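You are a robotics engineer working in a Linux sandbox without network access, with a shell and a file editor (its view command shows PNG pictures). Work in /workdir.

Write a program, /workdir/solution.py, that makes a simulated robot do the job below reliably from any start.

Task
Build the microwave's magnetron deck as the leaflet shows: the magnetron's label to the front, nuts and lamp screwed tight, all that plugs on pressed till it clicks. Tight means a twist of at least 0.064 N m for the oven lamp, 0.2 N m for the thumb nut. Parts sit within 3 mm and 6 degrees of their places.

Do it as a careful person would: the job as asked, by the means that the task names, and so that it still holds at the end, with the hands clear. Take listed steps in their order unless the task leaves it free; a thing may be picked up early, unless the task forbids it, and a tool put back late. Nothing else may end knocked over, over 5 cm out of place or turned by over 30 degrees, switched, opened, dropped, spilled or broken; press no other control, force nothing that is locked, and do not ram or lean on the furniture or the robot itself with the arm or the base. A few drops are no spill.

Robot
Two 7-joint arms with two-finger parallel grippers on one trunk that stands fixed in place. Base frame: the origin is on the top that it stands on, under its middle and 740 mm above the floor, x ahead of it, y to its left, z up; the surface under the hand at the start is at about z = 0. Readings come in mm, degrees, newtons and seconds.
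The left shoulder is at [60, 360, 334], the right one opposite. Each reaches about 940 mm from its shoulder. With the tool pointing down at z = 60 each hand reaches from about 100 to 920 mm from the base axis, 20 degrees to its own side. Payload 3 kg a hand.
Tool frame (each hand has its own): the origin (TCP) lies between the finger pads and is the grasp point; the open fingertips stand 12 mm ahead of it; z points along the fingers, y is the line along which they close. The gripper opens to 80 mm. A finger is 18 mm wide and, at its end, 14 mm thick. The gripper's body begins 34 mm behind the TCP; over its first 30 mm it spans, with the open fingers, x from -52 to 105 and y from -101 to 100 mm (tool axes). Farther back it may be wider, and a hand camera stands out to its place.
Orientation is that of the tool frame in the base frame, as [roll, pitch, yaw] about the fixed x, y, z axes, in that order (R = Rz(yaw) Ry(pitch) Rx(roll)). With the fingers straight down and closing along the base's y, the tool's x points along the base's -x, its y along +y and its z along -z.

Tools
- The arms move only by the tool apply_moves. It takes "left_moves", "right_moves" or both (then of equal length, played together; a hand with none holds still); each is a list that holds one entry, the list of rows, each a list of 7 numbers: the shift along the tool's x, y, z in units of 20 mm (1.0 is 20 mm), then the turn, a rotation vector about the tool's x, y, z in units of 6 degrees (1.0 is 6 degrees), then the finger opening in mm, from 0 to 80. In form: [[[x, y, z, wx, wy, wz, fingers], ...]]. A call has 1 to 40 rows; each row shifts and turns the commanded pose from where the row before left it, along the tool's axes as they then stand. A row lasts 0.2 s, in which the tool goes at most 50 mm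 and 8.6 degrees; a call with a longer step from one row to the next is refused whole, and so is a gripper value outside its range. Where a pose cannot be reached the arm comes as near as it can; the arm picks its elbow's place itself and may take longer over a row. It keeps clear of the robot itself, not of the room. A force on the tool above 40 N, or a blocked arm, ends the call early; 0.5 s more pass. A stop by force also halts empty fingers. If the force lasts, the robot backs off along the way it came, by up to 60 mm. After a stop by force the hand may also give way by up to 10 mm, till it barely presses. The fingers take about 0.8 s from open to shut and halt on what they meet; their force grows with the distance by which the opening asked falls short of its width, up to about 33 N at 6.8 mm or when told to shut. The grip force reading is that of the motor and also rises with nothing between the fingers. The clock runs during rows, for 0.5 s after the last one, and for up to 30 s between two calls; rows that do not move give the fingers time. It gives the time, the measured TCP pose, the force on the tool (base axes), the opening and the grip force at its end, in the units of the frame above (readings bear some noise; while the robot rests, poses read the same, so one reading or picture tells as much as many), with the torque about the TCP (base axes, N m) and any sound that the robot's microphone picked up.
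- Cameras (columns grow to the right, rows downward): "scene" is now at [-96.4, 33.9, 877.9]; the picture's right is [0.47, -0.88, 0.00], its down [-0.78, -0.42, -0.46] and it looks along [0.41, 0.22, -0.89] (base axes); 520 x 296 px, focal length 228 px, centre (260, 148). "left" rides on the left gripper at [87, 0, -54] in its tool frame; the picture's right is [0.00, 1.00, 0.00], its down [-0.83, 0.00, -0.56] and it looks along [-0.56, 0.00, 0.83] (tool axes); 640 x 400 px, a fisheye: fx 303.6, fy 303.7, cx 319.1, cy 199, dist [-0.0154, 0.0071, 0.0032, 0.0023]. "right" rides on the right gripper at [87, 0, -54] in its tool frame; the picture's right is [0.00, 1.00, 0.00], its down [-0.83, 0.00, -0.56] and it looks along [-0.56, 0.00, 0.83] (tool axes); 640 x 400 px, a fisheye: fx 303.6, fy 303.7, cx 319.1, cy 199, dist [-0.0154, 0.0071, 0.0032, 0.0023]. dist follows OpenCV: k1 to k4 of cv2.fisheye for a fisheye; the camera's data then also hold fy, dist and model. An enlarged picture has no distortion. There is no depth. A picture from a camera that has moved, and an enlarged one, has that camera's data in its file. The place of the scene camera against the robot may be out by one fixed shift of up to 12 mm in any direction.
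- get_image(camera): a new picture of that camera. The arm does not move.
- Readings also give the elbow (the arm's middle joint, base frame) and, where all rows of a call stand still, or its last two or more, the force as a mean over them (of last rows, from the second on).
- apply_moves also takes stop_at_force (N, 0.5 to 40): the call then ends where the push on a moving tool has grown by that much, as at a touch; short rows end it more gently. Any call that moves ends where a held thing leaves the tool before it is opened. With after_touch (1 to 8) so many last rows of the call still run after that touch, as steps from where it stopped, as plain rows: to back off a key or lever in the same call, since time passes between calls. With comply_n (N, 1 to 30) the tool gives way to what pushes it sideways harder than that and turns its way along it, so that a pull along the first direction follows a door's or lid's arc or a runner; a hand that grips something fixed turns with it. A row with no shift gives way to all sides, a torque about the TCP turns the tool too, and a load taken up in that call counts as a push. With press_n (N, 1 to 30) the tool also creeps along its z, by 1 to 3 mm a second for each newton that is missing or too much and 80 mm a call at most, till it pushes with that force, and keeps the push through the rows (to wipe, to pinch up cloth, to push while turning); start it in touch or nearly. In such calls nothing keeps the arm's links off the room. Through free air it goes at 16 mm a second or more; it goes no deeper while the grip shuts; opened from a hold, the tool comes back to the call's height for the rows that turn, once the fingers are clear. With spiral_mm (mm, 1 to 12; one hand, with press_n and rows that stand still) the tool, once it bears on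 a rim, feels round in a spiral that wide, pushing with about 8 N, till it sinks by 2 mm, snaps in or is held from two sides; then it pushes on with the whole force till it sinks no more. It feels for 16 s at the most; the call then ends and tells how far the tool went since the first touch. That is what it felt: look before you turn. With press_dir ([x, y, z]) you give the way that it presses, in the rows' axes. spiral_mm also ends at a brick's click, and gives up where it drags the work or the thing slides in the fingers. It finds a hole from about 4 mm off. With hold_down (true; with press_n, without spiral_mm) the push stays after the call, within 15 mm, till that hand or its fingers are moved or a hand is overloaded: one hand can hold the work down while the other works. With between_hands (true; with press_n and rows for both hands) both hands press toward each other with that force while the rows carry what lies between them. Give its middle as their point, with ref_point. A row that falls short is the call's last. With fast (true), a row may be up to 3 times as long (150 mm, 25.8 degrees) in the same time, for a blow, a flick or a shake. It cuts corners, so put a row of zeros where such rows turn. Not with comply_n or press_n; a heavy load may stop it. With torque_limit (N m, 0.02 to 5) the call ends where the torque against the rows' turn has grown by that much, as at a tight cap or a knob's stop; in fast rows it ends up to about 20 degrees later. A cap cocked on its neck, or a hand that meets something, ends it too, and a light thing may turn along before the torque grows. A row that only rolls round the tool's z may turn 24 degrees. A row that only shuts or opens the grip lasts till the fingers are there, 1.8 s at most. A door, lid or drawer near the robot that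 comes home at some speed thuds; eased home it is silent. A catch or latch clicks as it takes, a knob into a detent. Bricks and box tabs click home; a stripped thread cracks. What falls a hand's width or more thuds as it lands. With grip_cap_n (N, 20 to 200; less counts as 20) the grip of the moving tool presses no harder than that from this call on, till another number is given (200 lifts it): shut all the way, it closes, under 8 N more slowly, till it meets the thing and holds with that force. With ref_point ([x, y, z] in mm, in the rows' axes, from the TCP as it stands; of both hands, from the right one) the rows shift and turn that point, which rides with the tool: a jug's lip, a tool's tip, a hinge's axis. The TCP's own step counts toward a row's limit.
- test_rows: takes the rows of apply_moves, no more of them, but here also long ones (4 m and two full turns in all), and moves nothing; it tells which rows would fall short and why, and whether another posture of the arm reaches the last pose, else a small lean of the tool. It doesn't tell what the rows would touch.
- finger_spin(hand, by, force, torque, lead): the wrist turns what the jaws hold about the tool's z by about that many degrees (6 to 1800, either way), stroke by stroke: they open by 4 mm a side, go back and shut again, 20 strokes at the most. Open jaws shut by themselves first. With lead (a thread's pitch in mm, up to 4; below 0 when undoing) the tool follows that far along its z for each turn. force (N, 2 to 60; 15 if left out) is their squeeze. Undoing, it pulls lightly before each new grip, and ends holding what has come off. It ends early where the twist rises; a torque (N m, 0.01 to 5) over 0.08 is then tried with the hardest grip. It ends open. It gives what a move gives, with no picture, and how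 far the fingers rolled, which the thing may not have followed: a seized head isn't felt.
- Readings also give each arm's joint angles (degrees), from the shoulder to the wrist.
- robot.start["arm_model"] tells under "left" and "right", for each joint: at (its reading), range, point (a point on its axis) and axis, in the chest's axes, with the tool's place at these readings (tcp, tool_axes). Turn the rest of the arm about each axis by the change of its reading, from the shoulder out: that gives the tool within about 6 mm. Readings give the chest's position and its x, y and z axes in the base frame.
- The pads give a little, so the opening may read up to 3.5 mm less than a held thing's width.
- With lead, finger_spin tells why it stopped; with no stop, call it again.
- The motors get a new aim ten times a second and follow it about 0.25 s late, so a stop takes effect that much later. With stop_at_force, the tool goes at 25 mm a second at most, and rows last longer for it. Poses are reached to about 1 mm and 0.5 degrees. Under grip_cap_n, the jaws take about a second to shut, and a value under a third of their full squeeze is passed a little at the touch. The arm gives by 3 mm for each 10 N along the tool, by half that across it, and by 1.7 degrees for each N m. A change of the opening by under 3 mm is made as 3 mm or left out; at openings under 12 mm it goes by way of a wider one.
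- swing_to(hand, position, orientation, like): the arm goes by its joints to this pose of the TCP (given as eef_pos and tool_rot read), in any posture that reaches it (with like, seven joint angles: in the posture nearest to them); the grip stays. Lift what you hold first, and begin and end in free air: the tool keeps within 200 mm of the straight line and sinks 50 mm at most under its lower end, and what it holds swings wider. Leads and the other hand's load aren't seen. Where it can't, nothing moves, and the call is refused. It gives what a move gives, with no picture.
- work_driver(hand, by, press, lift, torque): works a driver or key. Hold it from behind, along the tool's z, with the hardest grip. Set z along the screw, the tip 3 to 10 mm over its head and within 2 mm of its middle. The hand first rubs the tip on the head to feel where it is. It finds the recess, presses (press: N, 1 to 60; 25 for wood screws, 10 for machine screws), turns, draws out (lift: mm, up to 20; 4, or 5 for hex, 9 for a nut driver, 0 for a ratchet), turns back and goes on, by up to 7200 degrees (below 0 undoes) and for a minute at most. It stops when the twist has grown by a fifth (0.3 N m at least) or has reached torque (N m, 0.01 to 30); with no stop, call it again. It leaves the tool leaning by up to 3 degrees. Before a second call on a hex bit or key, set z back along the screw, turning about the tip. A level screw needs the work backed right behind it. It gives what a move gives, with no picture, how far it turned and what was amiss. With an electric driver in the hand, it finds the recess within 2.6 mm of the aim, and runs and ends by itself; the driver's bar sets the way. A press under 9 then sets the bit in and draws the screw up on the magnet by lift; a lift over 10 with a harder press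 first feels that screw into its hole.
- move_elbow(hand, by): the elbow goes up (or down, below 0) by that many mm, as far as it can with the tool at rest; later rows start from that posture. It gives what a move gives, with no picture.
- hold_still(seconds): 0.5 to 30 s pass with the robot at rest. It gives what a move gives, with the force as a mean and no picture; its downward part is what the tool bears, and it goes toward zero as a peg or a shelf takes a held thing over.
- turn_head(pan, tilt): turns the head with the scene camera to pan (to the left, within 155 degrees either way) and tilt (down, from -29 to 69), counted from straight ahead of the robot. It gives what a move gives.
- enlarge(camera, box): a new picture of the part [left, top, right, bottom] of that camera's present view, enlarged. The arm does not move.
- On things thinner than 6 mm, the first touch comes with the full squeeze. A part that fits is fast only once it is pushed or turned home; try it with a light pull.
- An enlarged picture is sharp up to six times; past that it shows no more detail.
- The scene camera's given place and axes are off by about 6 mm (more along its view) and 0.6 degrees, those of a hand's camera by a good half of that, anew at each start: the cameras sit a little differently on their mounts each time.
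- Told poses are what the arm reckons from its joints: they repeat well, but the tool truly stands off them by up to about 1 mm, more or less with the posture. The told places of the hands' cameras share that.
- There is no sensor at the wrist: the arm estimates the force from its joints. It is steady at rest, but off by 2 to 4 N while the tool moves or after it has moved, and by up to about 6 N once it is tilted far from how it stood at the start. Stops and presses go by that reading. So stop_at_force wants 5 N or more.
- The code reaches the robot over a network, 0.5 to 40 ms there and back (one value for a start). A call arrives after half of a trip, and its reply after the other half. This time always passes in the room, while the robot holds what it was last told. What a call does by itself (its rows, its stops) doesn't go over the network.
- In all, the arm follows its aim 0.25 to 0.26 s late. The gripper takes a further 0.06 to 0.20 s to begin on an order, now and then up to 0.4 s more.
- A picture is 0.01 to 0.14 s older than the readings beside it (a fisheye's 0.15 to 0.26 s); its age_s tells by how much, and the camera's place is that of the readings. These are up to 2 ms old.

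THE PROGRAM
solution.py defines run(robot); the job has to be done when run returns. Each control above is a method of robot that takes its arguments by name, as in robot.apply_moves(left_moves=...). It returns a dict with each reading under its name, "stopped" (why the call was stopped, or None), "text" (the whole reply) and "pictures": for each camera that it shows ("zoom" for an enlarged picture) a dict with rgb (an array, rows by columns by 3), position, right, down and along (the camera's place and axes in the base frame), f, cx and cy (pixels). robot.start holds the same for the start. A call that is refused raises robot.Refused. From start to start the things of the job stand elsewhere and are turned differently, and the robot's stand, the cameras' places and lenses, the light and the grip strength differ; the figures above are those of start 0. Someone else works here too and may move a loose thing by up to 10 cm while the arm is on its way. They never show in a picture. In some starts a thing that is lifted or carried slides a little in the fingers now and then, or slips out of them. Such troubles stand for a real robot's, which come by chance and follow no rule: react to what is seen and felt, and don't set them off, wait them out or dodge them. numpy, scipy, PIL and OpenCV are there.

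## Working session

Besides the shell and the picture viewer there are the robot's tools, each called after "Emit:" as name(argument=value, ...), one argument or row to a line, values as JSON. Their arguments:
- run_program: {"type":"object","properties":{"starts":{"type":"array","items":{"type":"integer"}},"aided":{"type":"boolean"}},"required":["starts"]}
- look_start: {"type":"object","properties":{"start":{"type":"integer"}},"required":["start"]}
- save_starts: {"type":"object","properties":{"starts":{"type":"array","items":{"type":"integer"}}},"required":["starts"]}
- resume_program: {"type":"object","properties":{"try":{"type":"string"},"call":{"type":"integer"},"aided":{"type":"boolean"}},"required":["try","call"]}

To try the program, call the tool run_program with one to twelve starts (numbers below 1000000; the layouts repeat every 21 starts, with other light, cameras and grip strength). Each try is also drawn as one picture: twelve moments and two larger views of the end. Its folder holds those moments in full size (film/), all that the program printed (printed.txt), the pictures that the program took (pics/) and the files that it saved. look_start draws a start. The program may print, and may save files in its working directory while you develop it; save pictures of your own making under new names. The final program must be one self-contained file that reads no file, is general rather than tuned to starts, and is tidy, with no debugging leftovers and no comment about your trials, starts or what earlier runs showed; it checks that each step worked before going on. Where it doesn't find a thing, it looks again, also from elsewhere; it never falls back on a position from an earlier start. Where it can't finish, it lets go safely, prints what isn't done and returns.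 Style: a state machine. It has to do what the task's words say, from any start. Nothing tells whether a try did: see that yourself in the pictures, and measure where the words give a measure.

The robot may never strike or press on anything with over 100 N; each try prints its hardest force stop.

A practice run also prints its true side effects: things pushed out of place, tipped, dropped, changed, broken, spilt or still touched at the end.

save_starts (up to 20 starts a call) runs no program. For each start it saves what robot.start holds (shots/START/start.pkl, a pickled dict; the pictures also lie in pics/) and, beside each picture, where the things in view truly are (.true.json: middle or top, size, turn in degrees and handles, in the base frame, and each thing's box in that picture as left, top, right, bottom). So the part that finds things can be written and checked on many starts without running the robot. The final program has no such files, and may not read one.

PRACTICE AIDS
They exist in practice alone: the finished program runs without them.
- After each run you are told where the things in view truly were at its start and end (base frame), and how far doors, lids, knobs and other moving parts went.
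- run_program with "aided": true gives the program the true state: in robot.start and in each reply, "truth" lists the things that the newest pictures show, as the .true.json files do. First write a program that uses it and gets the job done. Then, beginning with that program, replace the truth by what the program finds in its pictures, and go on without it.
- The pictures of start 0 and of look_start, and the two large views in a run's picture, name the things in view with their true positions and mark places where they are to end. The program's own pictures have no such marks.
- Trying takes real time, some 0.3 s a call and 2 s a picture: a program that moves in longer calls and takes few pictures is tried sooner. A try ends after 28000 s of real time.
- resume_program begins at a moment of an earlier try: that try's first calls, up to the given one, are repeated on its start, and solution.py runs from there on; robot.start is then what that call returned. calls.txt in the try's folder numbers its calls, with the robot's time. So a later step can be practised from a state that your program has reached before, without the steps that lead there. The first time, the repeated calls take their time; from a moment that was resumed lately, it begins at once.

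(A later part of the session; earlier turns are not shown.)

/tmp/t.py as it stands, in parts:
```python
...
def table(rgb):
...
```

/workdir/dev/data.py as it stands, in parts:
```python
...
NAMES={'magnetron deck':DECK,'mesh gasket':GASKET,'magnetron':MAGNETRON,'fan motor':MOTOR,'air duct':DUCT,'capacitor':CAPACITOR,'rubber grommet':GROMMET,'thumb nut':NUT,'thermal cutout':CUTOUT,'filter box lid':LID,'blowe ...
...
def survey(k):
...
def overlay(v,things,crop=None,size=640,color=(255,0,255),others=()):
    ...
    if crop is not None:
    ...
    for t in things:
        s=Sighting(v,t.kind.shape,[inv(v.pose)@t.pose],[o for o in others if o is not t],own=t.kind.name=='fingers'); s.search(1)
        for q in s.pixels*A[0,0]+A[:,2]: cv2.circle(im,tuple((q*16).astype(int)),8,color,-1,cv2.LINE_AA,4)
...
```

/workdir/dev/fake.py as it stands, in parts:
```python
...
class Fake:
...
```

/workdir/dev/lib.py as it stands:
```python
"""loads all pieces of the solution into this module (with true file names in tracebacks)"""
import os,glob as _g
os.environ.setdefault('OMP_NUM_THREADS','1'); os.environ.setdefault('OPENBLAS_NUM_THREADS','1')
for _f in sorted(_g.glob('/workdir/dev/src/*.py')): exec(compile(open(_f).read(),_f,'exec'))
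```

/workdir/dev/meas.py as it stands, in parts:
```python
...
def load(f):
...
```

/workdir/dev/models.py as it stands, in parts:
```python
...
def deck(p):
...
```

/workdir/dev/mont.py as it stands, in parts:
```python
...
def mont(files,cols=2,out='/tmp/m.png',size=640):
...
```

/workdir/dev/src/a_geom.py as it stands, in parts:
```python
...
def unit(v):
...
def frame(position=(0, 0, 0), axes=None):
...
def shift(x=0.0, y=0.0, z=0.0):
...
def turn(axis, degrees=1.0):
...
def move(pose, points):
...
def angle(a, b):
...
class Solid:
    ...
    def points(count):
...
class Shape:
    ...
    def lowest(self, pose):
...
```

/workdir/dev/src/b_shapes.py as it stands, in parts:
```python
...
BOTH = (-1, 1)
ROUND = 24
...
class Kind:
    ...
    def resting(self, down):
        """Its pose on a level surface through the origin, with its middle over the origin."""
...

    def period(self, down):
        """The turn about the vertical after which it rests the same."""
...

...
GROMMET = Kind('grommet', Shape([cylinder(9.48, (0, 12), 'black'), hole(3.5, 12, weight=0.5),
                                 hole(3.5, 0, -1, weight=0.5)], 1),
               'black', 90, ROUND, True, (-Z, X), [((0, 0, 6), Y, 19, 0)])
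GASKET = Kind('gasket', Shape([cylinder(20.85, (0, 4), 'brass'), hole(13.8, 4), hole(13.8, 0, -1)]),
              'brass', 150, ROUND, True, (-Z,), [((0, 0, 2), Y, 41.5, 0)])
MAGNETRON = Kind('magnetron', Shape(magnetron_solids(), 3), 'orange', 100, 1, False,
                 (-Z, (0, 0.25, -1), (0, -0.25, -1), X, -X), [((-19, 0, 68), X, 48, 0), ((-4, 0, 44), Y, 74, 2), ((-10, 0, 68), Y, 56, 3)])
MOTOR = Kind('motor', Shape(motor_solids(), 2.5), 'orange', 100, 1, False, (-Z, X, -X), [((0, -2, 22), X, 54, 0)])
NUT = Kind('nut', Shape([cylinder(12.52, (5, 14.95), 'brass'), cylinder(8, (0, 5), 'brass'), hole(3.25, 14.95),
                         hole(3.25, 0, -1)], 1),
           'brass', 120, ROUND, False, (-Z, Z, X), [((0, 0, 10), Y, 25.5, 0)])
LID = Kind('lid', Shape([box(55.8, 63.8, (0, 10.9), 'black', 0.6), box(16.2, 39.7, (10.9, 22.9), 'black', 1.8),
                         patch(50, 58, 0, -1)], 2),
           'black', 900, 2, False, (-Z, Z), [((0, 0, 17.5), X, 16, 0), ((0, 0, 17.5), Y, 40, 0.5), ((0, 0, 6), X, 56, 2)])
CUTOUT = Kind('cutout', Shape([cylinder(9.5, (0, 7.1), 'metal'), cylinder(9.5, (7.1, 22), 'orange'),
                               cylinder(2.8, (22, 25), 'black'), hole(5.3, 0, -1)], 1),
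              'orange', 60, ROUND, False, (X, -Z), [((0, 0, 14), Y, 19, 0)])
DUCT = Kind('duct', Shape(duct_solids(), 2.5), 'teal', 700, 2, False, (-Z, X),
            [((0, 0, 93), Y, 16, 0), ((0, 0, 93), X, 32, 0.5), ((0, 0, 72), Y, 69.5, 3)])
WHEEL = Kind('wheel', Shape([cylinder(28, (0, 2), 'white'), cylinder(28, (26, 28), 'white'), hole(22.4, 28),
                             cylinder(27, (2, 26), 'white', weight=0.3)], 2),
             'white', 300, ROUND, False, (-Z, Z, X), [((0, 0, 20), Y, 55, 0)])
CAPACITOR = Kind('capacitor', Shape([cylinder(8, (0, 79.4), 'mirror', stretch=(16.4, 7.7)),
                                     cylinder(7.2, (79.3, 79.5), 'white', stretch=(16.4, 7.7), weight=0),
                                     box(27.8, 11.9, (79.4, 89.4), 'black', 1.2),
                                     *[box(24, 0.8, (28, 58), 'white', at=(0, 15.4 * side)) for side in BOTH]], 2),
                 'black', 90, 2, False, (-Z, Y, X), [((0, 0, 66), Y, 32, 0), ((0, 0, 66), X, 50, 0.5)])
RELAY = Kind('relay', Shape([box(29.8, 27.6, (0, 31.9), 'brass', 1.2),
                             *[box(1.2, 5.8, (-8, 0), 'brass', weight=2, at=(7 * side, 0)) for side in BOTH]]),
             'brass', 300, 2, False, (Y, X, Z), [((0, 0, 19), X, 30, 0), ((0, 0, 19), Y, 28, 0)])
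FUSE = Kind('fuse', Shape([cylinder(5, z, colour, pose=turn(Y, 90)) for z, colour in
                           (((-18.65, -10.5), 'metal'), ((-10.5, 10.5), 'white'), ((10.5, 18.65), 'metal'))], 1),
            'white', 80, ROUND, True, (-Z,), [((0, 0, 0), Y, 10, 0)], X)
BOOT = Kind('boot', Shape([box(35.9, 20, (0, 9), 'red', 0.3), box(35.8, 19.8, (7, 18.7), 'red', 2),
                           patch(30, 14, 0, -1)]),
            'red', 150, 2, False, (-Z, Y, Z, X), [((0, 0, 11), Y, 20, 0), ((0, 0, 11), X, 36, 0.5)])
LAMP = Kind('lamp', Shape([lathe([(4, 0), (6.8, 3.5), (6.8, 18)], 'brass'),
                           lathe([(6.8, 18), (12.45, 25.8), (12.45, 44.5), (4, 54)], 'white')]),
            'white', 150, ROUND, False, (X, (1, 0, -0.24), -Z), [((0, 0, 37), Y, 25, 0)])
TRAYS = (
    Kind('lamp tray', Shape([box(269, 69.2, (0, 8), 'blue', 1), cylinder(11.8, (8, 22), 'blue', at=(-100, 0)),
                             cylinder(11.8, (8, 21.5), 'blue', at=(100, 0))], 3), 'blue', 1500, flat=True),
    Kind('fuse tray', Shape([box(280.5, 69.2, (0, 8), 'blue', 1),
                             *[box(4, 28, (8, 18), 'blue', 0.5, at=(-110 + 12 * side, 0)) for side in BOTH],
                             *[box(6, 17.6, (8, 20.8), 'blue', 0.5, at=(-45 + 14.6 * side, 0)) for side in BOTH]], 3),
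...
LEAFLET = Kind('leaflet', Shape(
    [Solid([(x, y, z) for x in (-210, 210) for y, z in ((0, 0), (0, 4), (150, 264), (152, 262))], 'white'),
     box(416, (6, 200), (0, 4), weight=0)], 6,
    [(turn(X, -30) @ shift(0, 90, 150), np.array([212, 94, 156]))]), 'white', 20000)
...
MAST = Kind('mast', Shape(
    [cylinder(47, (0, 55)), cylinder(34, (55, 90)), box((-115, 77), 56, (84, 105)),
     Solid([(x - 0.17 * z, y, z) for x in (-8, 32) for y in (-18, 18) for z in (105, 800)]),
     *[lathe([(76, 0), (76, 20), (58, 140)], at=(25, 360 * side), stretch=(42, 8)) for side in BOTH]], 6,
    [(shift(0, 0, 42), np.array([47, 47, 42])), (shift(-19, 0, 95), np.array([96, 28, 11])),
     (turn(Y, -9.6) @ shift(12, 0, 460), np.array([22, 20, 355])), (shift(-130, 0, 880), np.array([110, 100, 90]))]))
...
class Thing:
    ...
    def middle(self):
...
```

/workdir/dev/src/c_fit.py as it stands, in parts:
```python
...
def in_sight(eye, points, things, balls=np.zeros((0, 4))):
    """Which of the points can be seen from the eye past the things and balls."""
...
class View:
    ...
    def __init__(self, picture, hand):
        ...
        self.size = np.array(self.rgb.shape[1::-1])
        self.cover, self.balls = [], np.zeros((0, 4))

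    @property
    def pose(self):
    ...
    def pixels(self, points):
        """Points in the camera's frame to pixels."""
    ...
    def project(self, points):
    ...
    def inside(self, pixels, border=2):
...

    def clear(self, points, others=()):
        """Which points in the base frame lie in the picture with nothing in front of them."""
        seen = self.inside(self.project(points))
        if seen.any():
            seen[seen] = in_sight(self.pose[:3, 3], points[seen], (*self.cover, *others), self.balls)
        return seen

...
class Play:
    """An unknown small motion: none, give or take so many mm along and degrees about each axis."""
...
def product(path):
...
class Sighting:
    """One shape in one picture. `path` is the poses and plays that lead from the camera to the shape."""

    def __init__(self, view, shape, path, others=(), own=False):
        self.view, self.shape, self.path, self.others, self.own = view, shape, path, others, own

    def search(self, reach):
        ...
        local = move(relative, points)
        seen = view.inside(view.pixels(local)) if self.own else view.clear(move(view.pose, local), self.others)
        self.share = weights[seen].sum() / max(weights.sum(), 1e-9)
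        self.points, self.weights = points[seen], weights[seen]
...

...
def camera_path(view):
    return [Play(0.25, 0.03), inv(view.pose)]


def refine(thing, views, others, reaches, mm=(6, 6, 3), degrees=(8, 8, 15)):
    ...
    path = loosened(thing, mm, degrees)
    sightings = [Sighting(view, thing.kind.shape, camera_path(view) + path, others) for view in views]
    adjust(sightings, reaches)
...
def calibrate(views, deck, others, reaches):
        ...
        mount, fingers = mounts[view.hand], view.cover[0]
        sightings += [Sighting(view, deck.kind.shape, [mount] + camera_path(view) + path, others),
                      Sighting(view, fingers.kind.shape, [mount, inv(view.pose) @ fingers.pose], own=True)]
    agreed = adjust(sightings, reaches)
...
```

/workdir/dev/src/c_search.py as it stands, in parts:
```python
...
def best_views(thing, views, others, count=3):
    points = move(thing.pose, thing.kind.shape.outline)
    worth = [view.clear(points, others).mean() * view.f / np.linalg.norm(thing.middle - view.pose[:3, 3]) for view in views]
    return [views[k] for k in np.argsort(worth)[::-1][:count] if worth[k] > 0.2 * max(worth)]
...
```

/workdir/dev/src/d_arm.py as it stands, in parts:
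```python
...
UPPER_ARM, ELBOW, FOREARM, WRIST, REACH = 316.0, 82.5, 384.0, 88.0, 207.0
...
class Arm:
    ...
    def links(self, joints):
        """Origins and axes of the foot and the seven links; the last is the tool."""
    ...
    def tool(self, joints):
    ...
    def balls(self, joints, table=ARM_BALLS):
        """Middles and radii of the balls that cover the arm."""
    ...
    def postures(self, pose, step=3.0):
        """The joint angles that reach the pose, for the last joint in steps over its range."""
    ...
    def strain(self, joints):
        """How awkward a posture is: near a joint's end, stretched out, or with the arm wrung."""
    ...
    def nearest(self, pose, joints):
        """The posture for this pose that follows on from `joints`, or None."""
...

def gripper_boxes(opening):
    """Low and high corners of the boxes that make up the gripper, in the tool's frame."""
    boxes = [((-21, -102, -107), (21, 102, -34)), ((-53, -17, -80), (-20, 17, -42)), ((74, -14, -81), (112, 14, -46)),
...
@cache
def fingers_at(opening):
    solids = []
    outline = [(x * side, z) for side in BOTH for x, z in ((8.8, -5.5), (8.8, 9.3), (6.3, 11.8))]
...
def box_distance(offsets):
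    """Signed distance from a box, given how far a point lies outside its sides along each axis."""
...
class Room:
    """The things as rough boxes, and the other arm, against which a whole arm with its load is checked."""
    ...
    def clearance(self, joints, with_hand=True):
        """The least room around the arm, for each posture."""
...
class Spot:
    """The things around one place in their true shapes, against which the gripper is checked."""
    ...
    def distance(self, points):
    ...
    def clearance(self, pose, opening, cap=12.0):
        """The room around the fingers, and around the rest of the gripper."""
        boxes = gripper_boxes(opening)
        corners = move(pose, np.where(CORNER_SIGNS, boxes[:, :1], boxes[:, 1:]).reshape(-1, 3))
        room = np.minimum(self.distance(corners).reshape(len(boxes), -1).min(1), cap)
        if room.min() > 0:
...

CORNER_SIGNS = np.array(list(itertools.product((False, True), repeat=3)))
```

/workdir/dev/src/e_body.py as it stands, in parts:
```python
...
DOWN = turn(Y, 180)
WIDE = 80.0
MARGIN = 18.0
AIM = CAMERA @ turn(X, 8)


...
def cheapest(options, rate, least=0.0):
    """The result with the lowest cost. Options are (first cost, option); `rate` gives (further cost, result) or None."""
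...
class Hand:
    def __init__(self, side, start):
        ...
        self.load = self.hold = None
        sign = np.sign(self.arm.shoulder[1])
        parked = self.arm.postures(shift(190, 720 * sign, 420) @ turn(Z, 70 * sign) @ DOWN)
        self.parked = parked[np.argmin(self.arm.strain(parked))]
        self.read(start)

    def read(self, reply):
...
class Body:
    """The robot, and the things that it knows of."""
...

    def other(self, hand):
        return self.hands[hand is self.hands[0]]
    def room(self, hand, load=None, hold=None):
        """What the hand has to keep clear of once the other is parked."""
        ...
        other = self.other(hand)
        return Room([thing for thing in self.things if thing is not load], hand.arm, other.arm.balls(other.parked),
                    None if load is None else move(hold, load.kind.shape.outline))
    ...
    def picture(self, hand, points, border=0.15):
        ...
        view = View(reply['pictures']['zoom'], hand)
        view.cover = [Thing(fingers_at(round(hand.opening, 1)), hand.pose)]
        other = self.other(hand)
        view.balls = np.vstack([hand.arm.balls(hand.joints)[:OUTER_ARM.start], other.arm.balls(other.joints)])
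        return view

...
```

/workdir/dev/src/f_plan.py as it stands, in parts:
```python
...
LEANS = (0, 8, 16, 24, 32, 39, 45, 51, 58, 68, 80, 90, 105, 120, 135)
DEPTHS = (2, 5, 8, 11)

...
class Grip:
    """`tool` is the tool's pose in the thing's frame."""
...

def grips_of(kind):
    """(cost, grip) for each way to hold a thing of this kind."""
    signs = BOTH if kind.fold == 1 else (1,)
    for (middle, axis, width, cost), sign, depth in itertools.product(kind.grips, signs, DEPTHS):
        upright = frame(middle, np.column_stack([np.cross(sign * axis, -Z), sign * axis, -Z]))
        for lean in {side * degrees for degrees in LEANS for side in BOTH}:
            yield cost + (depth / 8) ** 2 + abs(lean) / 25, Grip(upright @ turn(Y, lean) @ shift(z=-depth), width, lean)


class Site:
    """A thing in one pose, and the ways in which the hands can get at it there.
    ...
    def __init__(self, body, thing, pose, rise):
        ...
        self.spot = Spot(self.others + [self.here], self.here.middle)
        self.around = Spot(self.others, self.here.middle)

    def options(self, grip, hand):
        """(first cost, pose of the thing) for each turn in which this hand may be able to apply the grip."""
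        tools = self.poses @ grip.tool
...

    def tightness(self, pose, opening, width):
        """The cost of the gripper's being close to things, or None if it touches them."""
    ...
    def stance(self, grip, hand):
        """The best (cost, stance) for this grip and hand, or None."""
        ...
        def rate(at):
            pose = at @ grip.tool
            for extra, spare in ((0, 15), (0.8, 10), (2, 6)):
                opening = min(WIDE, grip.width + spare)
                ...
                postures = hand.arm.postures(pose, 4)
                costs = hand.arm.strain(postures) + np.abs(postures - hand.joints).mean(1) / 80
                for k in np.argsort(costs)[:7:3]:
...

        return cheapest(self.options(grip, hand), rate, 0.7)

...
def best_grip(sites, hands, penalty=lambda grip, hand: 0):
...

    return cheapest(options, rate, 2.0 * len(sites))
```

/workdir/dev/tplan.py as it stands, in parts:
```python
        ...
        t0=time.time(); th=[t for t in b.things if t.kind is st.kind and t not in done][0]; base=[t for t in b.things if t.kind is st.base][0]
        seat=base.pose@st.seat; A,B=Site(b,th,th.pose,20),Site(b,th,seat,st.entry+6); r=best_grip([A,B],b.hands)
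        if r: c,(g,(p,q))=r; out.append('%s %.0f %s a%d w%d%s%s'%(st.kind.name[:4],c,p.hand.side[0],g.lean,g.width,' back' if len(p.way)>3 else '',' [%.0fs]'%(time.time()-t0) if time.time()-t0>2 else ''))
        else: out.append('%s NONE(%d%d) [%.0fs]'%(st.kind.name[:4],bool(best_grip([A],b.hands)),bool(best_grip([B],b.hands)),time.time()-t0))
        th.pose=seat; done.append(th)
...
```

```bash
cd /workdir/dev; python3 - <<'E'
from data import *
for k in range(20):
    T={}
    for f in glob.glob(f'/workdir/shots/{k}/pics/*.true.json'):
        d=json.load(open(f)); d=d['things'] if isinstance(d,dict) else d
        for t in d: T[t['name']]=t
    t=T['magnetron deck']; D=shift(*t['centre'][:2])@turn(Z,t['yaw']); n=move(D,(-110,-75,0)); l=move(D,(-190,-50,0)); f=move(D,(165,-66,0))
    print(k,t['centre'][:2],t['yaw'],'nut',n[:2].round(),round(np.hypot(n[0]-60,n[1]-360)),'lamp',l[:2].round(),round(np.hypot(l[0]-60,l[1]-360)),round(np.hypot(l[0]-60,l[1]+360)),'fuse',f[:2].round())
b=Body(__import__('fake').Fake(0)); print([(h.parked.round(),h.arm.low,h.arm.high) for h in b.hands])
E
```

```text
0 [280.0, 250.0] -90.0 nut [205. 360.] 145 lamp [230. 440.] 188 818 fuse [214.  85.]
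1 [310.0, 58.0] -94.0 nut [243. 173.] 262 lamp [273. 251.] 240 647 fuse [ 233. -102.]
2 [261.0, 49.0] -87.0 nut [180. 155.] 238 lamp [201. 236.] 188 613 fuse [ 204. -119.]
3 [306.0, 275.0] -91.0 nut [233. 386.] 175 lamp [259. 466.] 226 850 fuse [237. 111.]
4 [292.0, 135.0] -91.0 nut [219. 246.] 195 lamp [245. 326.] 188 710 fuse [223. -29.]
5 [313.0, 50.0] -90.0 nut [238. 160.] 268 lamp [263. 240.] 236 633 fuse [ 247. -115.]
6 [297.0, 155.0] -87.0 nut [216. 261.] 185 lamp [237. 342.] 178 724 fuse [240. -13.]
7 [253.0, 54.0] -97.0 nut [192. 172.] 229 lamp [227. 249.] 200 631 fuse [ 167. -102.]
8 [309.0, -40.0] -90.0 nut [234.  70.] 338 lamp [259. 150.] 289 547 fuse [ 243. -205.]
9 [307.0, 279.0] -92.0 nut [236. 392.] 179 lamp [264. 471.] 232 855 fuse [235. 116.]
10 [266.0, 164.0] -99.0 nut [209. 284.] 167 lamp [246. 359.] 186 743 fuse [175.  11.]
11 [269.0, 69.0] -95.0 nut [204. 185.] 226 lamp [236. 263.] 201 647 fuse [189. -90.]
12 [313.0, 150.0] -90.0 nut [238. 260.] 204 lamp [263. 340.] 204 729 fuse [247. -15.]
13 [315.0, 56.0] -91.0 nut [242. 167.] 265 lamp [268. 247.] 237 642 fuse [ 246. -108.]
14 [269.0, 99.0] -88.0 nut [190. 206.] 201 lamp [212. 287.] 169 665 fuse [209. -68.]
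15 [298.0, 147.0] -91.0 nut [225. 258.] 194 lamp [251. 338.] 193 724 fuse [229. -17.]
16 [309.0, 233.0] -91.0 nut [236. 344.] 177 lamp [262. 424.] 212 810 fuse [240.  69.]
17 [313.0, 266.0] -90.0 nut [238. 376.] 179 lamp [263. 456.] 225 841 fuse [247. 101.]
18 [284.0, 255.0] -87.0 nut [203. 361.] 143 lamp [224. 442.] 184 819 fuse [227.  87.]
19 [313.0, -50.0] -90.0 nut [238.  60.] 349 lamp [263. 140.] 299 540 fuse [ 247. -215.]
[(array([-29., -39., -33., 136., -20.,  79.,  19.]), array([-164.,  -99., -164.,    6., -164.,  -33., -209.]), array([164.,  99., 164., 174., 164., 179., 119.])), (array([-29., -39., -33., 136., -20.,  79.,  19.]), array([-164.,  -99., -164.,    6., -164.,  -33., -209.]), array([164.,  99., 164., 174., 164., 179., 119.]))]
```

```bash
cd /workdir/dev; cat > t3.py <<'E'
from data import *
from fake import Fake
import sys
b=Body(Fake(0))
for h in b.hands: h.parked=np.array([0,-35,-70,120,-30,90,19.]); print(h.arm.tool(h.parked).round(1)[:3], h.arm.links(h.parked)[0][3].round())
for D in (shift(280,250)@turn(Z,-90),shift(307,279)@turn(Z,-92)):
  th=[Thing(MAST,np.eye(4)),Thing(DECK,D),Thing(MAGNETRON,D@shift(-110,0,40.5)),Thing(MOTOR,D@shift(65,0,24))]
  at=D@shift(-110,-75,43.1); sp=Spot(th,at[:3,3])
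  for h in b.hands:
    o=b.other(h); room=Room(th,h.arm,o.arm.balls(o.parked))
    for lean in (-24,-16,-8,0,8,16,24,32):
      for depth in (5,11):
        G=shift(z=10)@DOWN@turn(Y,lean)@shift(z=-depth); s=''
        for yaw in range(0,360,5):
            p=at@turn(Z,yaw)@G; f,r=sp.clearance(p,33)
            if f<.6 or r<2: s+='.'; continue
            q=h.arm.postures(p,3)
            if not len(q): s+='k'; continue
            c=room.clearance(q,False).max(); s+= 'x' if c<-10 else '-' if c<0 else str(int(min(9,c/3)))
        if any(c in s for c in '-0123456789'): print(h.side[0],'%3d %2d'%(lean,depth),s)
E
python3 t3.py
```

```text
[[-2.000e-01 -1.000e+00 -1.000e-01  1.066e+02]
 [-9.000e-01  2.000e-01 -2.000e-01  8.116e+02]
 [ 2.000e-01  0.000e+00 -1.000e+00  3.620e+02]] [-121.  360.  593.]
[[-2.000e-01  1.000e+00 -1.000e-01  1.066e+02]
 [ 9.000e-01  2.000e-01  2.000e-01 -8.116e+02]
 [ 2.000e-01 -0.000e+00 -1.000e+00  3.620e+02]] [-121. -360.  593.]
l   0 11 .................................................32.....................
r   0 11 .................................................--.....................
l  -8 11 ............-..............--...........................................
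l   0 11 .................................................99.....................
l   8  5 ..................................................7.....................
l   8 11 ................................................---.....................
r -16 11 ...........xxxx............134..........................................
r  -8 11 ............x..............-0...........................................
r   0 11 .................................................-0.....................
r  16 11 ...............................................xxxxxxxxxxxxxx--234......
```

```bash
cd /workdir/dev; cat > t3.py <<'E'
from data import *
from fake import Fake
K={k.name:k for k in list(NAMES.values())+list(TRAYS)+[LEAFLET,MAST]}
for k in (1,8):
    b=Body(Fake(k)); b.things=[Thing(K[n],p) for n,p in pickle.load(open(f'world{k}.pkl','rb'))]
    b.things=[t for t in b.things if not t.kind.grips or t.kind is RELAY]
    th=[t for t in b.things if t.kind is RELAY][0]; D=[t for t in b.things if t.kind is DECK][0]; print(th.pose.round(2)[:3])
    A,B=Site(b,th,th.pose,20),Site(b,th,D.pose@shift(165,-5,24),14)
    for c,g in grips_of(RELAY):
        if g.lean in(32,39,45,58,68) and c<3.6:
            a=[np.round(A.spot.clearance(at@g.tool,g.width+15),0) for _,at in A.options(g,b.hands[1])]
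            if a: print(g.width,g.lean,round(c-g.lean/25,2),a,[np.round(B.spot.clearance(at@g.tool,g.width+15),0) for _,at in B.options(g,b.hands[1])],bool(A.stance(g,b.hands[1])),bool(B.stance(g,b.hands[1])))
E
python3 t3.py | sed 's/array//g;s/, dtype=float32//g'
```

```text
[[-7.9000e-01  1.0000e-02  6.1000e-01  4.8342e+02]
 [-6.1000e-01  1.0000e-02 -7.9000e-01 -1.7518e+02]
 [-1.0000e-02 -1.0000e+00 -0.0000e+00  2.1560e+01]]
30 32 0.06 [([  1., -49.])] [([ 7., 12.]), ([ 7., 12.])] False True
30 39 0.06 [([  1., -36.])] [([ 7., 12.]), ([ 7., 10.])] False True
30 45 0.06 [([  1., -24.])] [([ 7., 11.]), ([7., 3.])] False True
30 58 0.06 [([  1., -15.])] [([ 8., -3.]), ([ 8., -9.])] False False
30 68 0.06 [([  1., -20.])] [([ 8., -1.]), ([ 8., -1.])] False False
30 32 0.39 [([  3., -47.])] [([ 8., 12.]), ([ 8., 12.])] False True
30 39 0.39 [([  3., -34.])] [([ 8., 12.]), ([ 8., 12.])] False True
30 45 0.39 [([  3., -22.])] [([ 8., 12.]), ([8., 5.])] False True
30 58 0.39 [([  3., -15.])] [([ 8., -0.]), ([  8., -11.])] False False
30 68 0.39 [([  4., -19.])] [([ 8., -1.]), ([ 8., -1.])] False False
30 32 1.0 [([  5., -46.])] [([ 8., 12.]), ([ 8., 12.])] False True
30 39 1.0 [([  5., -32.])] [([ 8., 12.]), ([ 8., 12.])] False True
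30 45 1.0 [([  5., -20.])] [([ 8., 12.]), ([8., 7.])] False True
30 58 1.0 [([  6., -13.])] [([8., 1.]), ([ 8., -9.])] False False
30 32 1.89 [([  6., -44.])] [([ 8., 12.]), ([ 8., 12.])] False True
30 39 1.89 [([  7., -30.])] [([ 8., 12.]), ([ 8., 12.])] False True
[[-9.8000e-01  3.0000e-02 -2.1000e-01  5.3967e+02]
 [ 2.1000e-01  2.0000e-02 -9.8000e-01 -3.8890e+02]
 [-2.0000e-02 -1.0000e+00 -3.0000e-02  1.4630e+01]]
30 32 0.06 [([ -3., -59.])] [([ 7., 12.]), ([ 7., 12.])] False True
30 39 0.06 [([ -2., -46.])] [([ 7., 12.]), ([ 7., 10.])] False True
30 45 0.06 [([ -2., -35.])] [([ 7., 11.]), ([7., 3.])] False True
30 58 0.06 [([-2., -8.])] [([ 8., -3.]), ([ 8., -9.])] False False
30 68 0.06 [([-3., 12.])] [([ 8., -1.]), ([ 8., -1.])] False False
30 32 0.39 [([ -4., -57.])] [([ 8., 12.]), ([ 8., 12.])] False True
30 39 0.39 [([ -4., -44.])] [([ 8., 12.]), ([ 8., 12.])] False True
30 45 0.39 [([ -4., -33.])] [([ 8., 12.]), ([8., 5.])] False True
30 58 0.39 [([-4., -6.])] [([ 8., -0.]), ([  8., -11.])] False False
30 68 0.39 [([-4., 12.])] [([ 8., -1.]), ([ 8., -1.])] False False
30 32 1.0 [([ -3., -56.])] [([ 8., 12.]), ([ 8., 12.])] False True
30 39 1.0 [([ -3., -43.])] [([ 8., 12.]), ([ 8., 12.])] False True
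30 45 1.0 [([ -2., -31.])] [([ 8., 12.]), ([8., 7.])] False True
30 58 1.0 [([-2., -3.])] [([8., 1.]), ([ 8., -9.])] False False
30 32 1.89 [([ -2., -54.])] [([ 8., 12.]), ([ 8., 12.])] False True
30 39 1.89 [([ -1., -41.])] [([ 8., 12.]), ([ 8., 12.])] False True
```

```bash
cd /workdir/dev; sed -i 's/g.lean in(32,39,45,58,68) and c<3.6/g.lean in(-32,-39,-45) and c-abs(g.lean)\/25>.3/; s/for k in (1,8)/for k in (1,2)/;s/c-g.lean/c-abs(g.lean)/' t3.py; python3 t3.py | sed 's/array//g;s/, dtype=float32//g'
```

```text
[[-7.9000e-01  1.0000e-02  6.1000e-01  4.8342e+02]
 [-6.1000e-01  1.0000e-02 -7.9000e-01 -1.7518e+02]
 [-1.0000e-02 -1.0000e+00 -0.0000e+00  2.1560e+01]]
30 -45 0.39 [([ 3., -5.])] [([ 8., -0.]), ([ 8., -0.])] False False
30 -39 0.39 [([ 3., -1.])] [([8., 5.]), ([ 8., 12.])] False True
30 -32 0.39 [([3., 1.])] [([ 8., 12.]), ([ 8., 12.])] False True
30 -45 1.0 [([ 5., -5.])] [([8., 2.]), ([8., 2.])] False False
30 -39 1.0 [([ 5., -0.])] [([8., 7.]), ([ 8., 12.])] False True
30 -32 1.0 [([5., 2.])] [([ 8., 12.]), ([ 8., 12.])] False True
30 -45 1.89 [([ 8., -3.])] [([8., 4.]), ([8., 4.])] False True
30 -39 1.89 [([7., 0.])] [([8., 9.]), ([ 8., 12.])] False True
30 -32 1.89 [([6., 4.])] [([ 8., 12.]), ([ 8., 12.])] True True
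[[ 9.1000e-01 -1.0000e-02 -4.1000e-01  5.1124e+02]
 [ 4.1000e-01 -3.0000e-02  9.1000e-01 -3.2484e+02]
 [-2.0000e-02 -1.0000e+00 -2.0000e-02  1.6350e+01]]
30 -45 0.39 [([6., 2.])] [([ 8., -1.]), ([8., 0.])] False False
30 -39 0.39 [([ 5., -3.])] [([8., 5.]), ([ 8., 12.])] False True
30 -32 0.39 [([ 5., -6.])] [([ 8., 12.]), ([ 8., 12.])] False True
30 -45 1.0 [([8., 4.])] [([8., 2.]), ([8., 2.])] True False
30 -39 1.0 [([ 7., -4.])] [([8., 7.]), ([ 8., 12.])] False True
30 -32 1.0 [([ 7., -5.])] [([ 8., 12.]), ([ 8., 12.])] False True
30 -45 1.89 [([8., 6.])] [([8., 4.]), ([8., 4.])] True True
30 -39 1.89 [([ 8., -2.])] [([8., 9.]), ([ 8., 12.])] False True
30 -32 1.89 [([ 8., -3.])] [([ 8., 12.]), ([ 8., 12.])] False True
```

```bash
cd /workdir/dev; python3 - <<'E'
s=open('src/c_fit.py').read()
s=s.replace("""        self.cover, self.balls = [], np.zeros((0, 4))
""","""        self.cover, self.balls = [], np.zeros((0, 4))
        self.slop = 0.6
""")
s=s.replace("""        seen = view.inside(view.pixels(local)) if self.own else view.clear(move(view.pose, local), self.others)
""","""        seen = view.clear(move(view.pose, local), self.others, self.own)
""")
s=s.replace('''    def clear(self, points, others=()):
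        """Which points in the base frame lie in the picture with nothing in front of them."""
        seen = self.inside(self.project(points))
        if seen.any():
            seen[seen] = in_sight(self.pose[:3, 3], points[seen], (*self.cover, *others), self.balls)
''','''    def clear(self, points, others=(), own=None):
        """Which points in the base frame lie in the picture with nothing in front of them but `own`."""
        seen = self.inside(self.project(points))
        if seen.any():
            things = [thing for thing in (*self.cover, *others) if thing is not own]
            seen[seen] = in_sight(self.pose[:3, 3], points[seen], things, self.balls)
''')
s=s.replace("others=(), own=False):","others=(), own=None):").replace("fingers.pose], own=True)]","fingers.pose], own=fingers)]")
s=s.replace("return [Play(0.25, 0.03), inv(view.pose)]","return [Play(view.slop, view.slop / 8), inv(view.pose)]")
s=s.replace("Sighting(view, thing.kind.shape, camera_path(view) + path, others) for view","Sighting(view, thing.kind.shape, camera_path(view) + path, others, thing) for view")
s=s.replace("Sighting(view, deck.kind.shape, [mount] + camera_path(view) + path, others)","Sighting(view, deck.kind.shape, [mount, Play(0.25, 0.03), inv(view.pose)] + path, others)")
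open('src/c_fit.py','w').write(s)
s=open('data.py').read()
s=s.replace("own=t.kind.name=='fingers')","own=t)")
open('data.py','w').write(s)
s=open('src/c_search.py').read()
s=s.replace("view.clear(points, others).mean()","view.clear(points, others, thing).mean()")
open('src/c_search.py','w').write(s)
s=open('src/e_body.py').read()
s=s.replace("""        sign = np.sign(self.arm.shoulder[1])
        parked = self.arm.postures(shift(190, 720 * sign, 420) @ turn(Z, 70 * sign) @ DOWN)
        self.parked = parked[np.argmin(self.arm.strain(parked))]
""","")
s=s.replace("MARGIN = 18.0\n","MARGIN = 18.0\nPARKED = np.array([0.0, -35, -70, 115, -30, 80, 19])\n").replace("other.parked","PARKED")
s=s.replace("""        view.cover = [Thing(fingers_at(round(hand.opening, 1)), hand.pose)]
""","""        view.cover = [Thing(fingers_at(round(hand.opening, 1)), hand.pose)]
        if hand.load:
            view.cover.append(Thing(hand.load.kind, hand.load.pose))
""")
open('src/e_body.py','w').write(s)
s=open('src/f_plan.py').read()
s=s.replace("other.parked","PARKED")
s=s.replace('''def grips_of(kind):
    """(cost, grip) for each way to hold a thing of this kind."""
    signs = BOTH if kind.fold == 1 else (1,)
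''','''@cache
def grips_of(kind):
    """(cost, grip) for each way to hold a thing of this kind."""
    grips, signs = [], BOTH if kind.fold == 1 else (1,)
''').replace("            yield cost + (depth / 8) ** 2 + abs(lean) / 25, Grip(upright @ turn(Y, lean) @ shift(z=-depth), width, lean)\n",
"""            tool = upright @ turn(Y, lean) @ shift(z=-depth)
            grips.append((cost + (depth / 8) ** 2 + abs(lean) / 25, Grip(tool, width, lean)))
    return grips
""")
s=s.replace("""        self.around = Spot(self.others, self.here.middle)
""","""        self.around = Spot(self.others, self.here.middle)
        self.stance = cache(self.stance)
        self.clear_turns = cache(self.clear_turns)
""")
a=s.index("    def options(self"); b=s.index("    def tightness")
s=s[:a]+'''    def clear_turns(self, grip):
        """The thing's turns in which the gripper is about level, points down, and has no corner in anything."""
        tools = self.poses @ grip.tool
        turns = np.flatnonzero((tools[:, 2, 2] < -0.1) & (np.abs(tools[:, 2, 1]) < 0.5))
        corners = gripper_corners(grip.width)[:40:2] @ tools[turns, :3, :3].swapaxes(1, 2) + tools[turns, None, :3, 3]
        return turns[self.spot.distance(corners.reshape(-1, 3)).reshape(-1, 20).min(1) > 0] if len(turns) else turns

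    def options(self, grip, hand):
        """(first cost, pose of the thing) for each turn in which this hand may be able to apply the grip."""
        poses = self.poses[self.clear_turns(grip)]
        tools = poses @ grip.tool
        wrists = np.linalg.norm(tools[:, :3, 3] - tools[:, :3, 2] * REACH - hand.arm.shoulder, axis=1)
        outward = unit((self.here.middle - hand.arm.shoulder) * [1, 1, 0])
        costs = 2 * (1 + tools[:, 2, 2]) + 12 * tools[:, 2, 1] ** 2 + 0.2 * (1 + tools[:, :3, 0] @ outward)
        return [(cost, pose) for cost, pose, wrist in zip(costs, poses, wrists) if 120 < wrist < 805]

'''+s[b:]
s=s.replace("(hand.arm.strain","(hand.arm.strain").replace("np.abs(postures - hand.joints).mean(1) / 80","np.abs(postures - hand.joints).mean(1) / 120")
s=s.replace("for extra, spare in ((0, 15), (0.8, 10), (2, 6)):","for extra, spare in ((0, 14), (0.8, 9), (2, 5)):")
s=s.replace("return cheapest(options, rate, 2.0 * len(sites))","return cheapest(options, rate, 2.5 * len(sites))").replace("rate, 0.7)","rate, 1.5)")
s=s.rstrip()+'''


def free_places(body, thing, count=8):
    """Places on the table with much room around them, and far apart."""
    places = np.array(list(itertools.product(range(130, 620, 20), range(-800, 801, 20), [0.0])))
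    room = np.min([box_distance(np.abs(move(inv(other.pose @ pose), places + [0, 0, 8])) - half)
                   for other in body.things if other is not thing for pose, half in other.kind.shape.blocks], axis=0)
    reaches = np.sort([np.linalg.norm((places - hand.arm.shoulder)[:, :2], axis=1) for hand in body.hands], axis=0)
    room -= thing.kind.shape.radius
    worth = np.where((room > 8) & body.on_table(places, 120), np.minimum(room, 110) + 50 * (reaches[1] < 680), -np.inf)
    worth -= np.maximum(np.abs(reaches[0] - 450) - 100, 0) / 3 + np.linalg.norm(places - thing.middle, axis=1) / 20
    chosen = []
    while len(chosen) < count and np.isfinite(worth.max()):
        chosen.append(places[worth.argmax()])
        worth[np.linalg.norm(places - chosen[-1], axis=1) < 110] = -np.inf
    return chosen


def stopover(body, thing, source, goal):
    """A grip, and its stances, by which to lay the thing down where it can be taken up again as the goal wants it.

    If there is no such place, the thing is laid on another side, from which there may be.
    """
    kind = thing.kind
    downs = sorted(kind.downs, key=lambda down: angle(kind.nearest(kind.resting(down), thing.pose)[2, :3], thing.pose[2, :3]))
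    downs = [down for down in downs if kind.stands(down)]
    places, plans, others = free_places(body, thing), [], []
    for place, yaw in itertools.product(places, body.random.permutation(np.arange(0, 360, 45))):
        for down in downs[:2]:
            if yaw >= kind.period(down):
                continue
            site = Site(body, thing, frame(place) @ turn(Z, yaw) @ kind.resting(down), 15)
            onward = best_grip([goal, site], body.hands)
            there = (onward or not others and down is not downs[0]) and best_grip([source, site], body.hands)
            if there:
                (plans if onward else others).append((there[0] + (onward[0] if onward else 0), there[1]))
        if len(plans) >= 3:
            break
    return min(plans or others, key=lambda plan: plan[0], default=None)


'''
open('src/f_plan.py','w').write(s)
s=open('src/d_arm.py').read()
s=s.replace("def gripper_boxes(opening):","@cache\ndef gripper_boxes(opening):")
s=s.replace("""@cache
def fingers_at""","""@cache
def gripper_corners(opening):
    boxes = gripper_boxes(opening)
    return np.where(list(itertools.product((False, True), repeat=3)), boxes[:, :1], boxes[:, 1:]).reshape(-1, 3)


@cache
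def fingers_at""")
s=s.replace("""        corners = move(pose, np.where(CORNER_SIGNS, boxes[:, :1], boxes[:, 1:]).reshape(-1, 3))
        room = np.minimum(self.distance(corners).reshape""","""        room = np.minimum(self.distance(move(pose, gripper_corners(opening))).reshape""")
s=s.replace("CORNER_SIGNS = np.array(list(itertools.product((False, True), repeat=3)))\n\n\n","")
open('src/d_arm.py','w').write(s)
s=open('src/b_shapes.py').read()
s=s.replace('''    def period(self, down):''','''    def stands(self, down):
        """Whether it can be set down with this side below and will stay so."""
        corners = move(self.resting(down), self.shape.corners)
        feet = corners[corners[:, 2] < 1.5, :2]
        return (feet.min(0) < -3).all() and (feet.max(0) > 3).all() or np.ptp(feet, axis=0).max() > 10 and self.fold == ROUND and abs(unit(down) @ self.axis) < 0.1

    def period(self, down):''')
open('src/b_shapes.py','w').write(s)
s=open('src/e_body.py').read()
s=s.replace('''    def other(self, hand):''','''    def known(self, kind):
        return [thing for thing in self.things if thing.kind is kind]

    def on_table(self, points, border=0.0):
        """Which points lie over the table. The leaflet stands in its middle, at the back."""
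        x, y, _ = np.moveaxis(move(inv(self.known(LEAFLET)[0].pose), points), -1, 0)
        return (np.abs(x) < 750 - border) & (y < np.where(np.abs(x) < 210, 10, 205) - border / 2) & (points[..., 0] > border - 110)

    def other(self, hand):''')
open('src/e_body.py','w').write(s)
s=open('tplan.py').read()
s=s.replace("h.parked","PARKED").replace("[%.0fs]'%(st.kind.name[:4],bool(best_grip([A],b.hands)),bool(best_grip([B],b.hands)),time.time()-t0))","[%.0fs]'%(st.kind.name[:4],bool(best_grip([A],b.hands)),bool(best_grip([B],b.hands)),time.time()-t0)); r=best_grip([B],b.hands) and stopover(b,th,A,B); out.append('  -> %s [%.0fs]'%(r and (round(r[0]),r[1][0].lean,r[1][1][1].at[:3,3].round()),time.time()-t0))")
s=s.replace("        if r: c,(g,(p,q))=r; out.append(","        if r: c,(g,(p,q))=r; time.time()-t0>2 and out.append(")
s=s.replace("seat=base.pose@st.seat; A,B=Site(b,th,th.pose,20),Site(b,th,seat,","seat=base.pose@st.seat; A,B=Site(b,th,th.pose,20),Site(b,th,shift(z=10*(st.kind is NUT))@seat,")
open('tplan.py','w').write(s)
E
python3 -c "
from lib import *
for k in (GROMMET,GASKET,MAGNETRON,MOTOR,NUT,LID,CUTOUT,DUCT,WHEEL,CAPACITOR,RELAY,FUSE,BOOT,LAMP): print(k.name,[bool(k.stands(d)) for d in k.downs],end='; ')"
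timeout 550 python3 tplan.py 0 1 2 3 4 > /tmp/a.txt & timeout 550 python3 tplan.py 5 6 7 8 9 >/tmp/b.txt; wait; cat /tmp/a.txt /tmp/b.txt | sed 's/array//g'
```

```text
grommet [True, True]; gasket [True]; magnetron [True, False, False, True, True]; motor [True, True, True]; nut [True, True, False]; lid [True, True]; cutout [True, True]; duct [True, True]; wheel [True, True, True]; capacitor [True, True, True]; relay [True, True, True]; fuse [True]; boot [True, True, True, True]; lamp [True, False, True]; 0 grom 5 r a-8 w19 [3s]; gask 7 r a0 w41 [3s]; nut NONE(10) [7s];   -> None [7s]; nut 5 l a16 w25 [3s]; duct 8 l a39 w16 [2s]; whee 4 l a16 w55 [3s]; rela NONE(11) [0s];   -> None [7s]; lamp NONE(11) [4s];   -> (19, 90, ([411., 719.,  12.])) [4s]
1 gask 5 r a0 w41 [2s]; nut 9 r a32 w25 [9s]; rela NONE(11) [0s];   -> None [7s]
2 gask 5 r a0 w41 [3s]; nut 7 r a24 w25 [9s]; cuto NONE(11) [0s];   -> (17, -80, ([430.,  48.,   9.])) [3s]; rela NONE(11) [0s];   -> (29, 135, ([ 590., -388.,   14.])) [1s]; lamp NONE(11) [4s];   -> (21, 58, ([550., 540.,   0.])) [5s]
3 grom 8 l a24 w19 [8s]; gask 10 l a0 w41 [5s]; nut NONE(10) [3s];   -> None [3s]; whee 6 l a32 w55 [9s]; rela NONE(11) [0s];   -> (23, 80, ([ 522., -260.,   14.])) [1s]; lamp NONE(11) [3s];   -> (17, -80, ([450., 713.,  12.])) [4s]
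4 gask 5 r a0 w41 [3s]; nut 10 r a8 w25 [12s]; whee 7 l a32 w55 [3s]; rela NONE(01) [0s];   -> None [7s]; lamp 9 l a51 w25 [4s]
5 grom 6 l a-16 w19 [4s]; gask 5 r a0 w41 [3s]; nut 7 r a16 w25 [4s]; rela NONE(11) [0s];   -> (24, -68, ([ 590., -488.,   14.])) [2s]; fuse NONE(01) [2s];   -> None [5s]
6 grom 7 l a8 w19 [3s]; gask 5 r a0 w41 [3s]; nut 7 r a0 w25 back [4s]; cuto NONE(11) [1s];   -> (18, 80, ([121.,   9.,   9.])) [5s]; whee 7 l a32 w55 [4s]; rela NONE(11) [0s];   -> None [3s]; capa NONE(01) [0s];   -> None [10s]; lamp NONE(11) [3s];   -> None [5s]
7 gask 5 r a0 w41 [2s]; nut 7 r a24 w25 [7s]; cuto NONE(11) [1s];   -> (19, -90, ([619., 409.,   9.])) [4s]; whee 7 l a8 w55 [5s]; rela NONE(11) [0s];   -> None [7s]
8 grom 7 r a0 w19 [4s]; nut 7 l a-16 w25 [5s]; nut 6 r a16 w25 [3s]; nut 5 r a16 w25 [3s]; whee 9 l a39 w55 back [2s]; rela NONE(11) [0s];   -> None [3s]
9 gask 10 l a0 w41 [5s]; moto 7 r a32 w54 [2s]; nut NONE(10) [4s];   -> None [4s]; duct 8 l a24 w32 [4s]; rela NONE(11) [0s];   -> (29, -51, ([138., -20.,  14.])) [2s]
```

```bash
cd /workdir/dev; python3 - <<'E'
s=open('src/f_plan.py').read()
s=s.replace("DEPTHS = (2, 5, 8, 11)","DEPTHS = (2, 5, 8, 11, 14, 17)\nPAD = np.array(list(itertools.product(np.linspace(-8, 8, 9), [0], np.linspace(-5, 12, 18))))")
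s=s.replace("""            grips.append((cost + (depth / 8) ** 2 + abs(lean) / 25, Grip(tool, width, lean)))
""","""            covered = (kind.shape.distance(move(tool, PAD + Y * (width / 2 - 1)), 2) < 0).mean()
            if covered > 0.2 or depth <= 11:
                grips.append((cost + (depth / 8) ** 2 + abs(lean) / 25, Grip(tool, width, lean)))
""")
open('src/f_plan.py','w').write(s)
s=open('src/b_shapes.py').read()
s=s.replace("[((0, 0, 66), Y, 32, 0), ((0, 0, 66), X, 50, 0.5)])","[((0, 0, z), axis, width, cost + abs(z - 66) / 12) for z in (66, 42, 18)\n                                                                  for axis, width, cost in ((Y, 31.5, 0), (X, 49, 0.5))])")
s=s.replace("""        feet = corners[corners[:, 2] < 1.5, :2]
        return (feet.min(0) < -3).all() and (feet.max(0) > 3).all() or np.ptp(feet, axis=0).max() > 10 and self.fold == ROUND and abs(unit(down) @ self.axis) < 0.1
""","""        feet = corners[corners[:, 2] < 1.5, :2]
        if self.fold == ROUND and abs(unit(down) @ self.axis) < 0.5:
            return np.ptp(feet, axis=0).max() > 11
        return min(-feet.min(0).max(), feet.max(0).min()) > 0.09 * corners[:, 2].max()
""")
open('src/b_shapes.py','w').write(s)
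E
cat > t3.py <<'E'
from data import *
from fake import Fake
K={k.name:k for k in list(NAMES.values())+list(TRAYS)+[LEAFLET,MAST]}; C=pickle.load(open('calib2.pkl','rb')); ims=[]
for k,kind in ((4,RELAY),(5,FUSE),(6,CAPACITOR),(6,LAMP)):
    b=Body(Fake(k)); b.things=[Thing(K[n],p) for n,p in pickle.load(open(f'world{k}.pkl','rb'))]
    th=b.known(kind)[0]; A=Site(b,th,th.pose,20); print(k,kind.name,th.middle.round(),kind.shape.lowest(th.pose).round(1))
    r=sorted([(min(A.spot.clearance(at@g.tool,g.width+5)),np.round(A.spot.clearance(at@g.tool,g.width+5),1).tolist(),g.lean,g.width,round(c,1),[bool(A.stance(g,h)) for h in b.hands]) for c,g in grips_of(kind) for at in A.poses[A.clear_turns(g)]],key=lambda e:-e[0])[:4]
    for x in r: print('  ',x[1:])
    V,hs,T=survey(k)
    for s,h in hs.items(): h.correction=C[k][0][s]
    v=best_views(th,V,[o for o in b.things if o is not th])[0]; ims.append(overlay(v,b.things[1:],Thing(LID if kind is not CAPACITOR else MAGNETRON,frame(th.middle)),450,others=b.things))
mont(ims,4,size=450)
E
python3 t3.py
```

```text
4 relay [ 652. -196.   14.] -0.2
   ([2.5999999046325684, 11.399999618530273], 135, 30, 5.8, [False, False])
   ([2.5999999046325684, 4.300000190734863], -120, 30, 5.2, [False, False])
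   ([2.5999999046325684, 12.0], -105, 30, 4.6, [False, False])
   ([2.5999999046325684, 12.0], -58, 30, 2.7, [False, True])
5 fuse [ 472. -140.   19.] 14.4
   ([2.5999999046325684, 3.200000047683716], 8, 10, 1.3, [False, False])
   ([2.5999999046325684, 3.200000047683716], -8, 10, 1.3, [False, False])
   ([2.4000000953674316, 2.4000000953674316], 0, 10, 1.9, [False, False])
   ([2.4000000953674316, 2.4000000953674316], 0, 10, 1.9, [False, False])
6 capacitor [ 580. -138.   16.] -0.2
   ([2.700000047683716, 12.0], 120, 49, 9.7, [True, True])
   ([2.700000047683716, 7.300000190734863], -90, 49, 12.6, [True, True])
   ([2.700000047683716, 7.300000190734863], 90, 49, 12.6, [True, True])
   ([2.700000047683716, 5.099999904632568], 120, 49, 7.4, [True, True])
6 lamp [465. 442.  20.] 7.1
   ([2.700000047683716, 5.099999904632568], -105, 25, 5.2, [True, False])
   ([2.700000047683716, 10.699999809265137], 105, 25, 5.2, [True, False])
   ([2.700000047683716, 7.800000190734863], -105, 25, 6.1, [True, False])
   ([2.700000047683716, 12.0], -90, 25, 5.5, [True, False])
```

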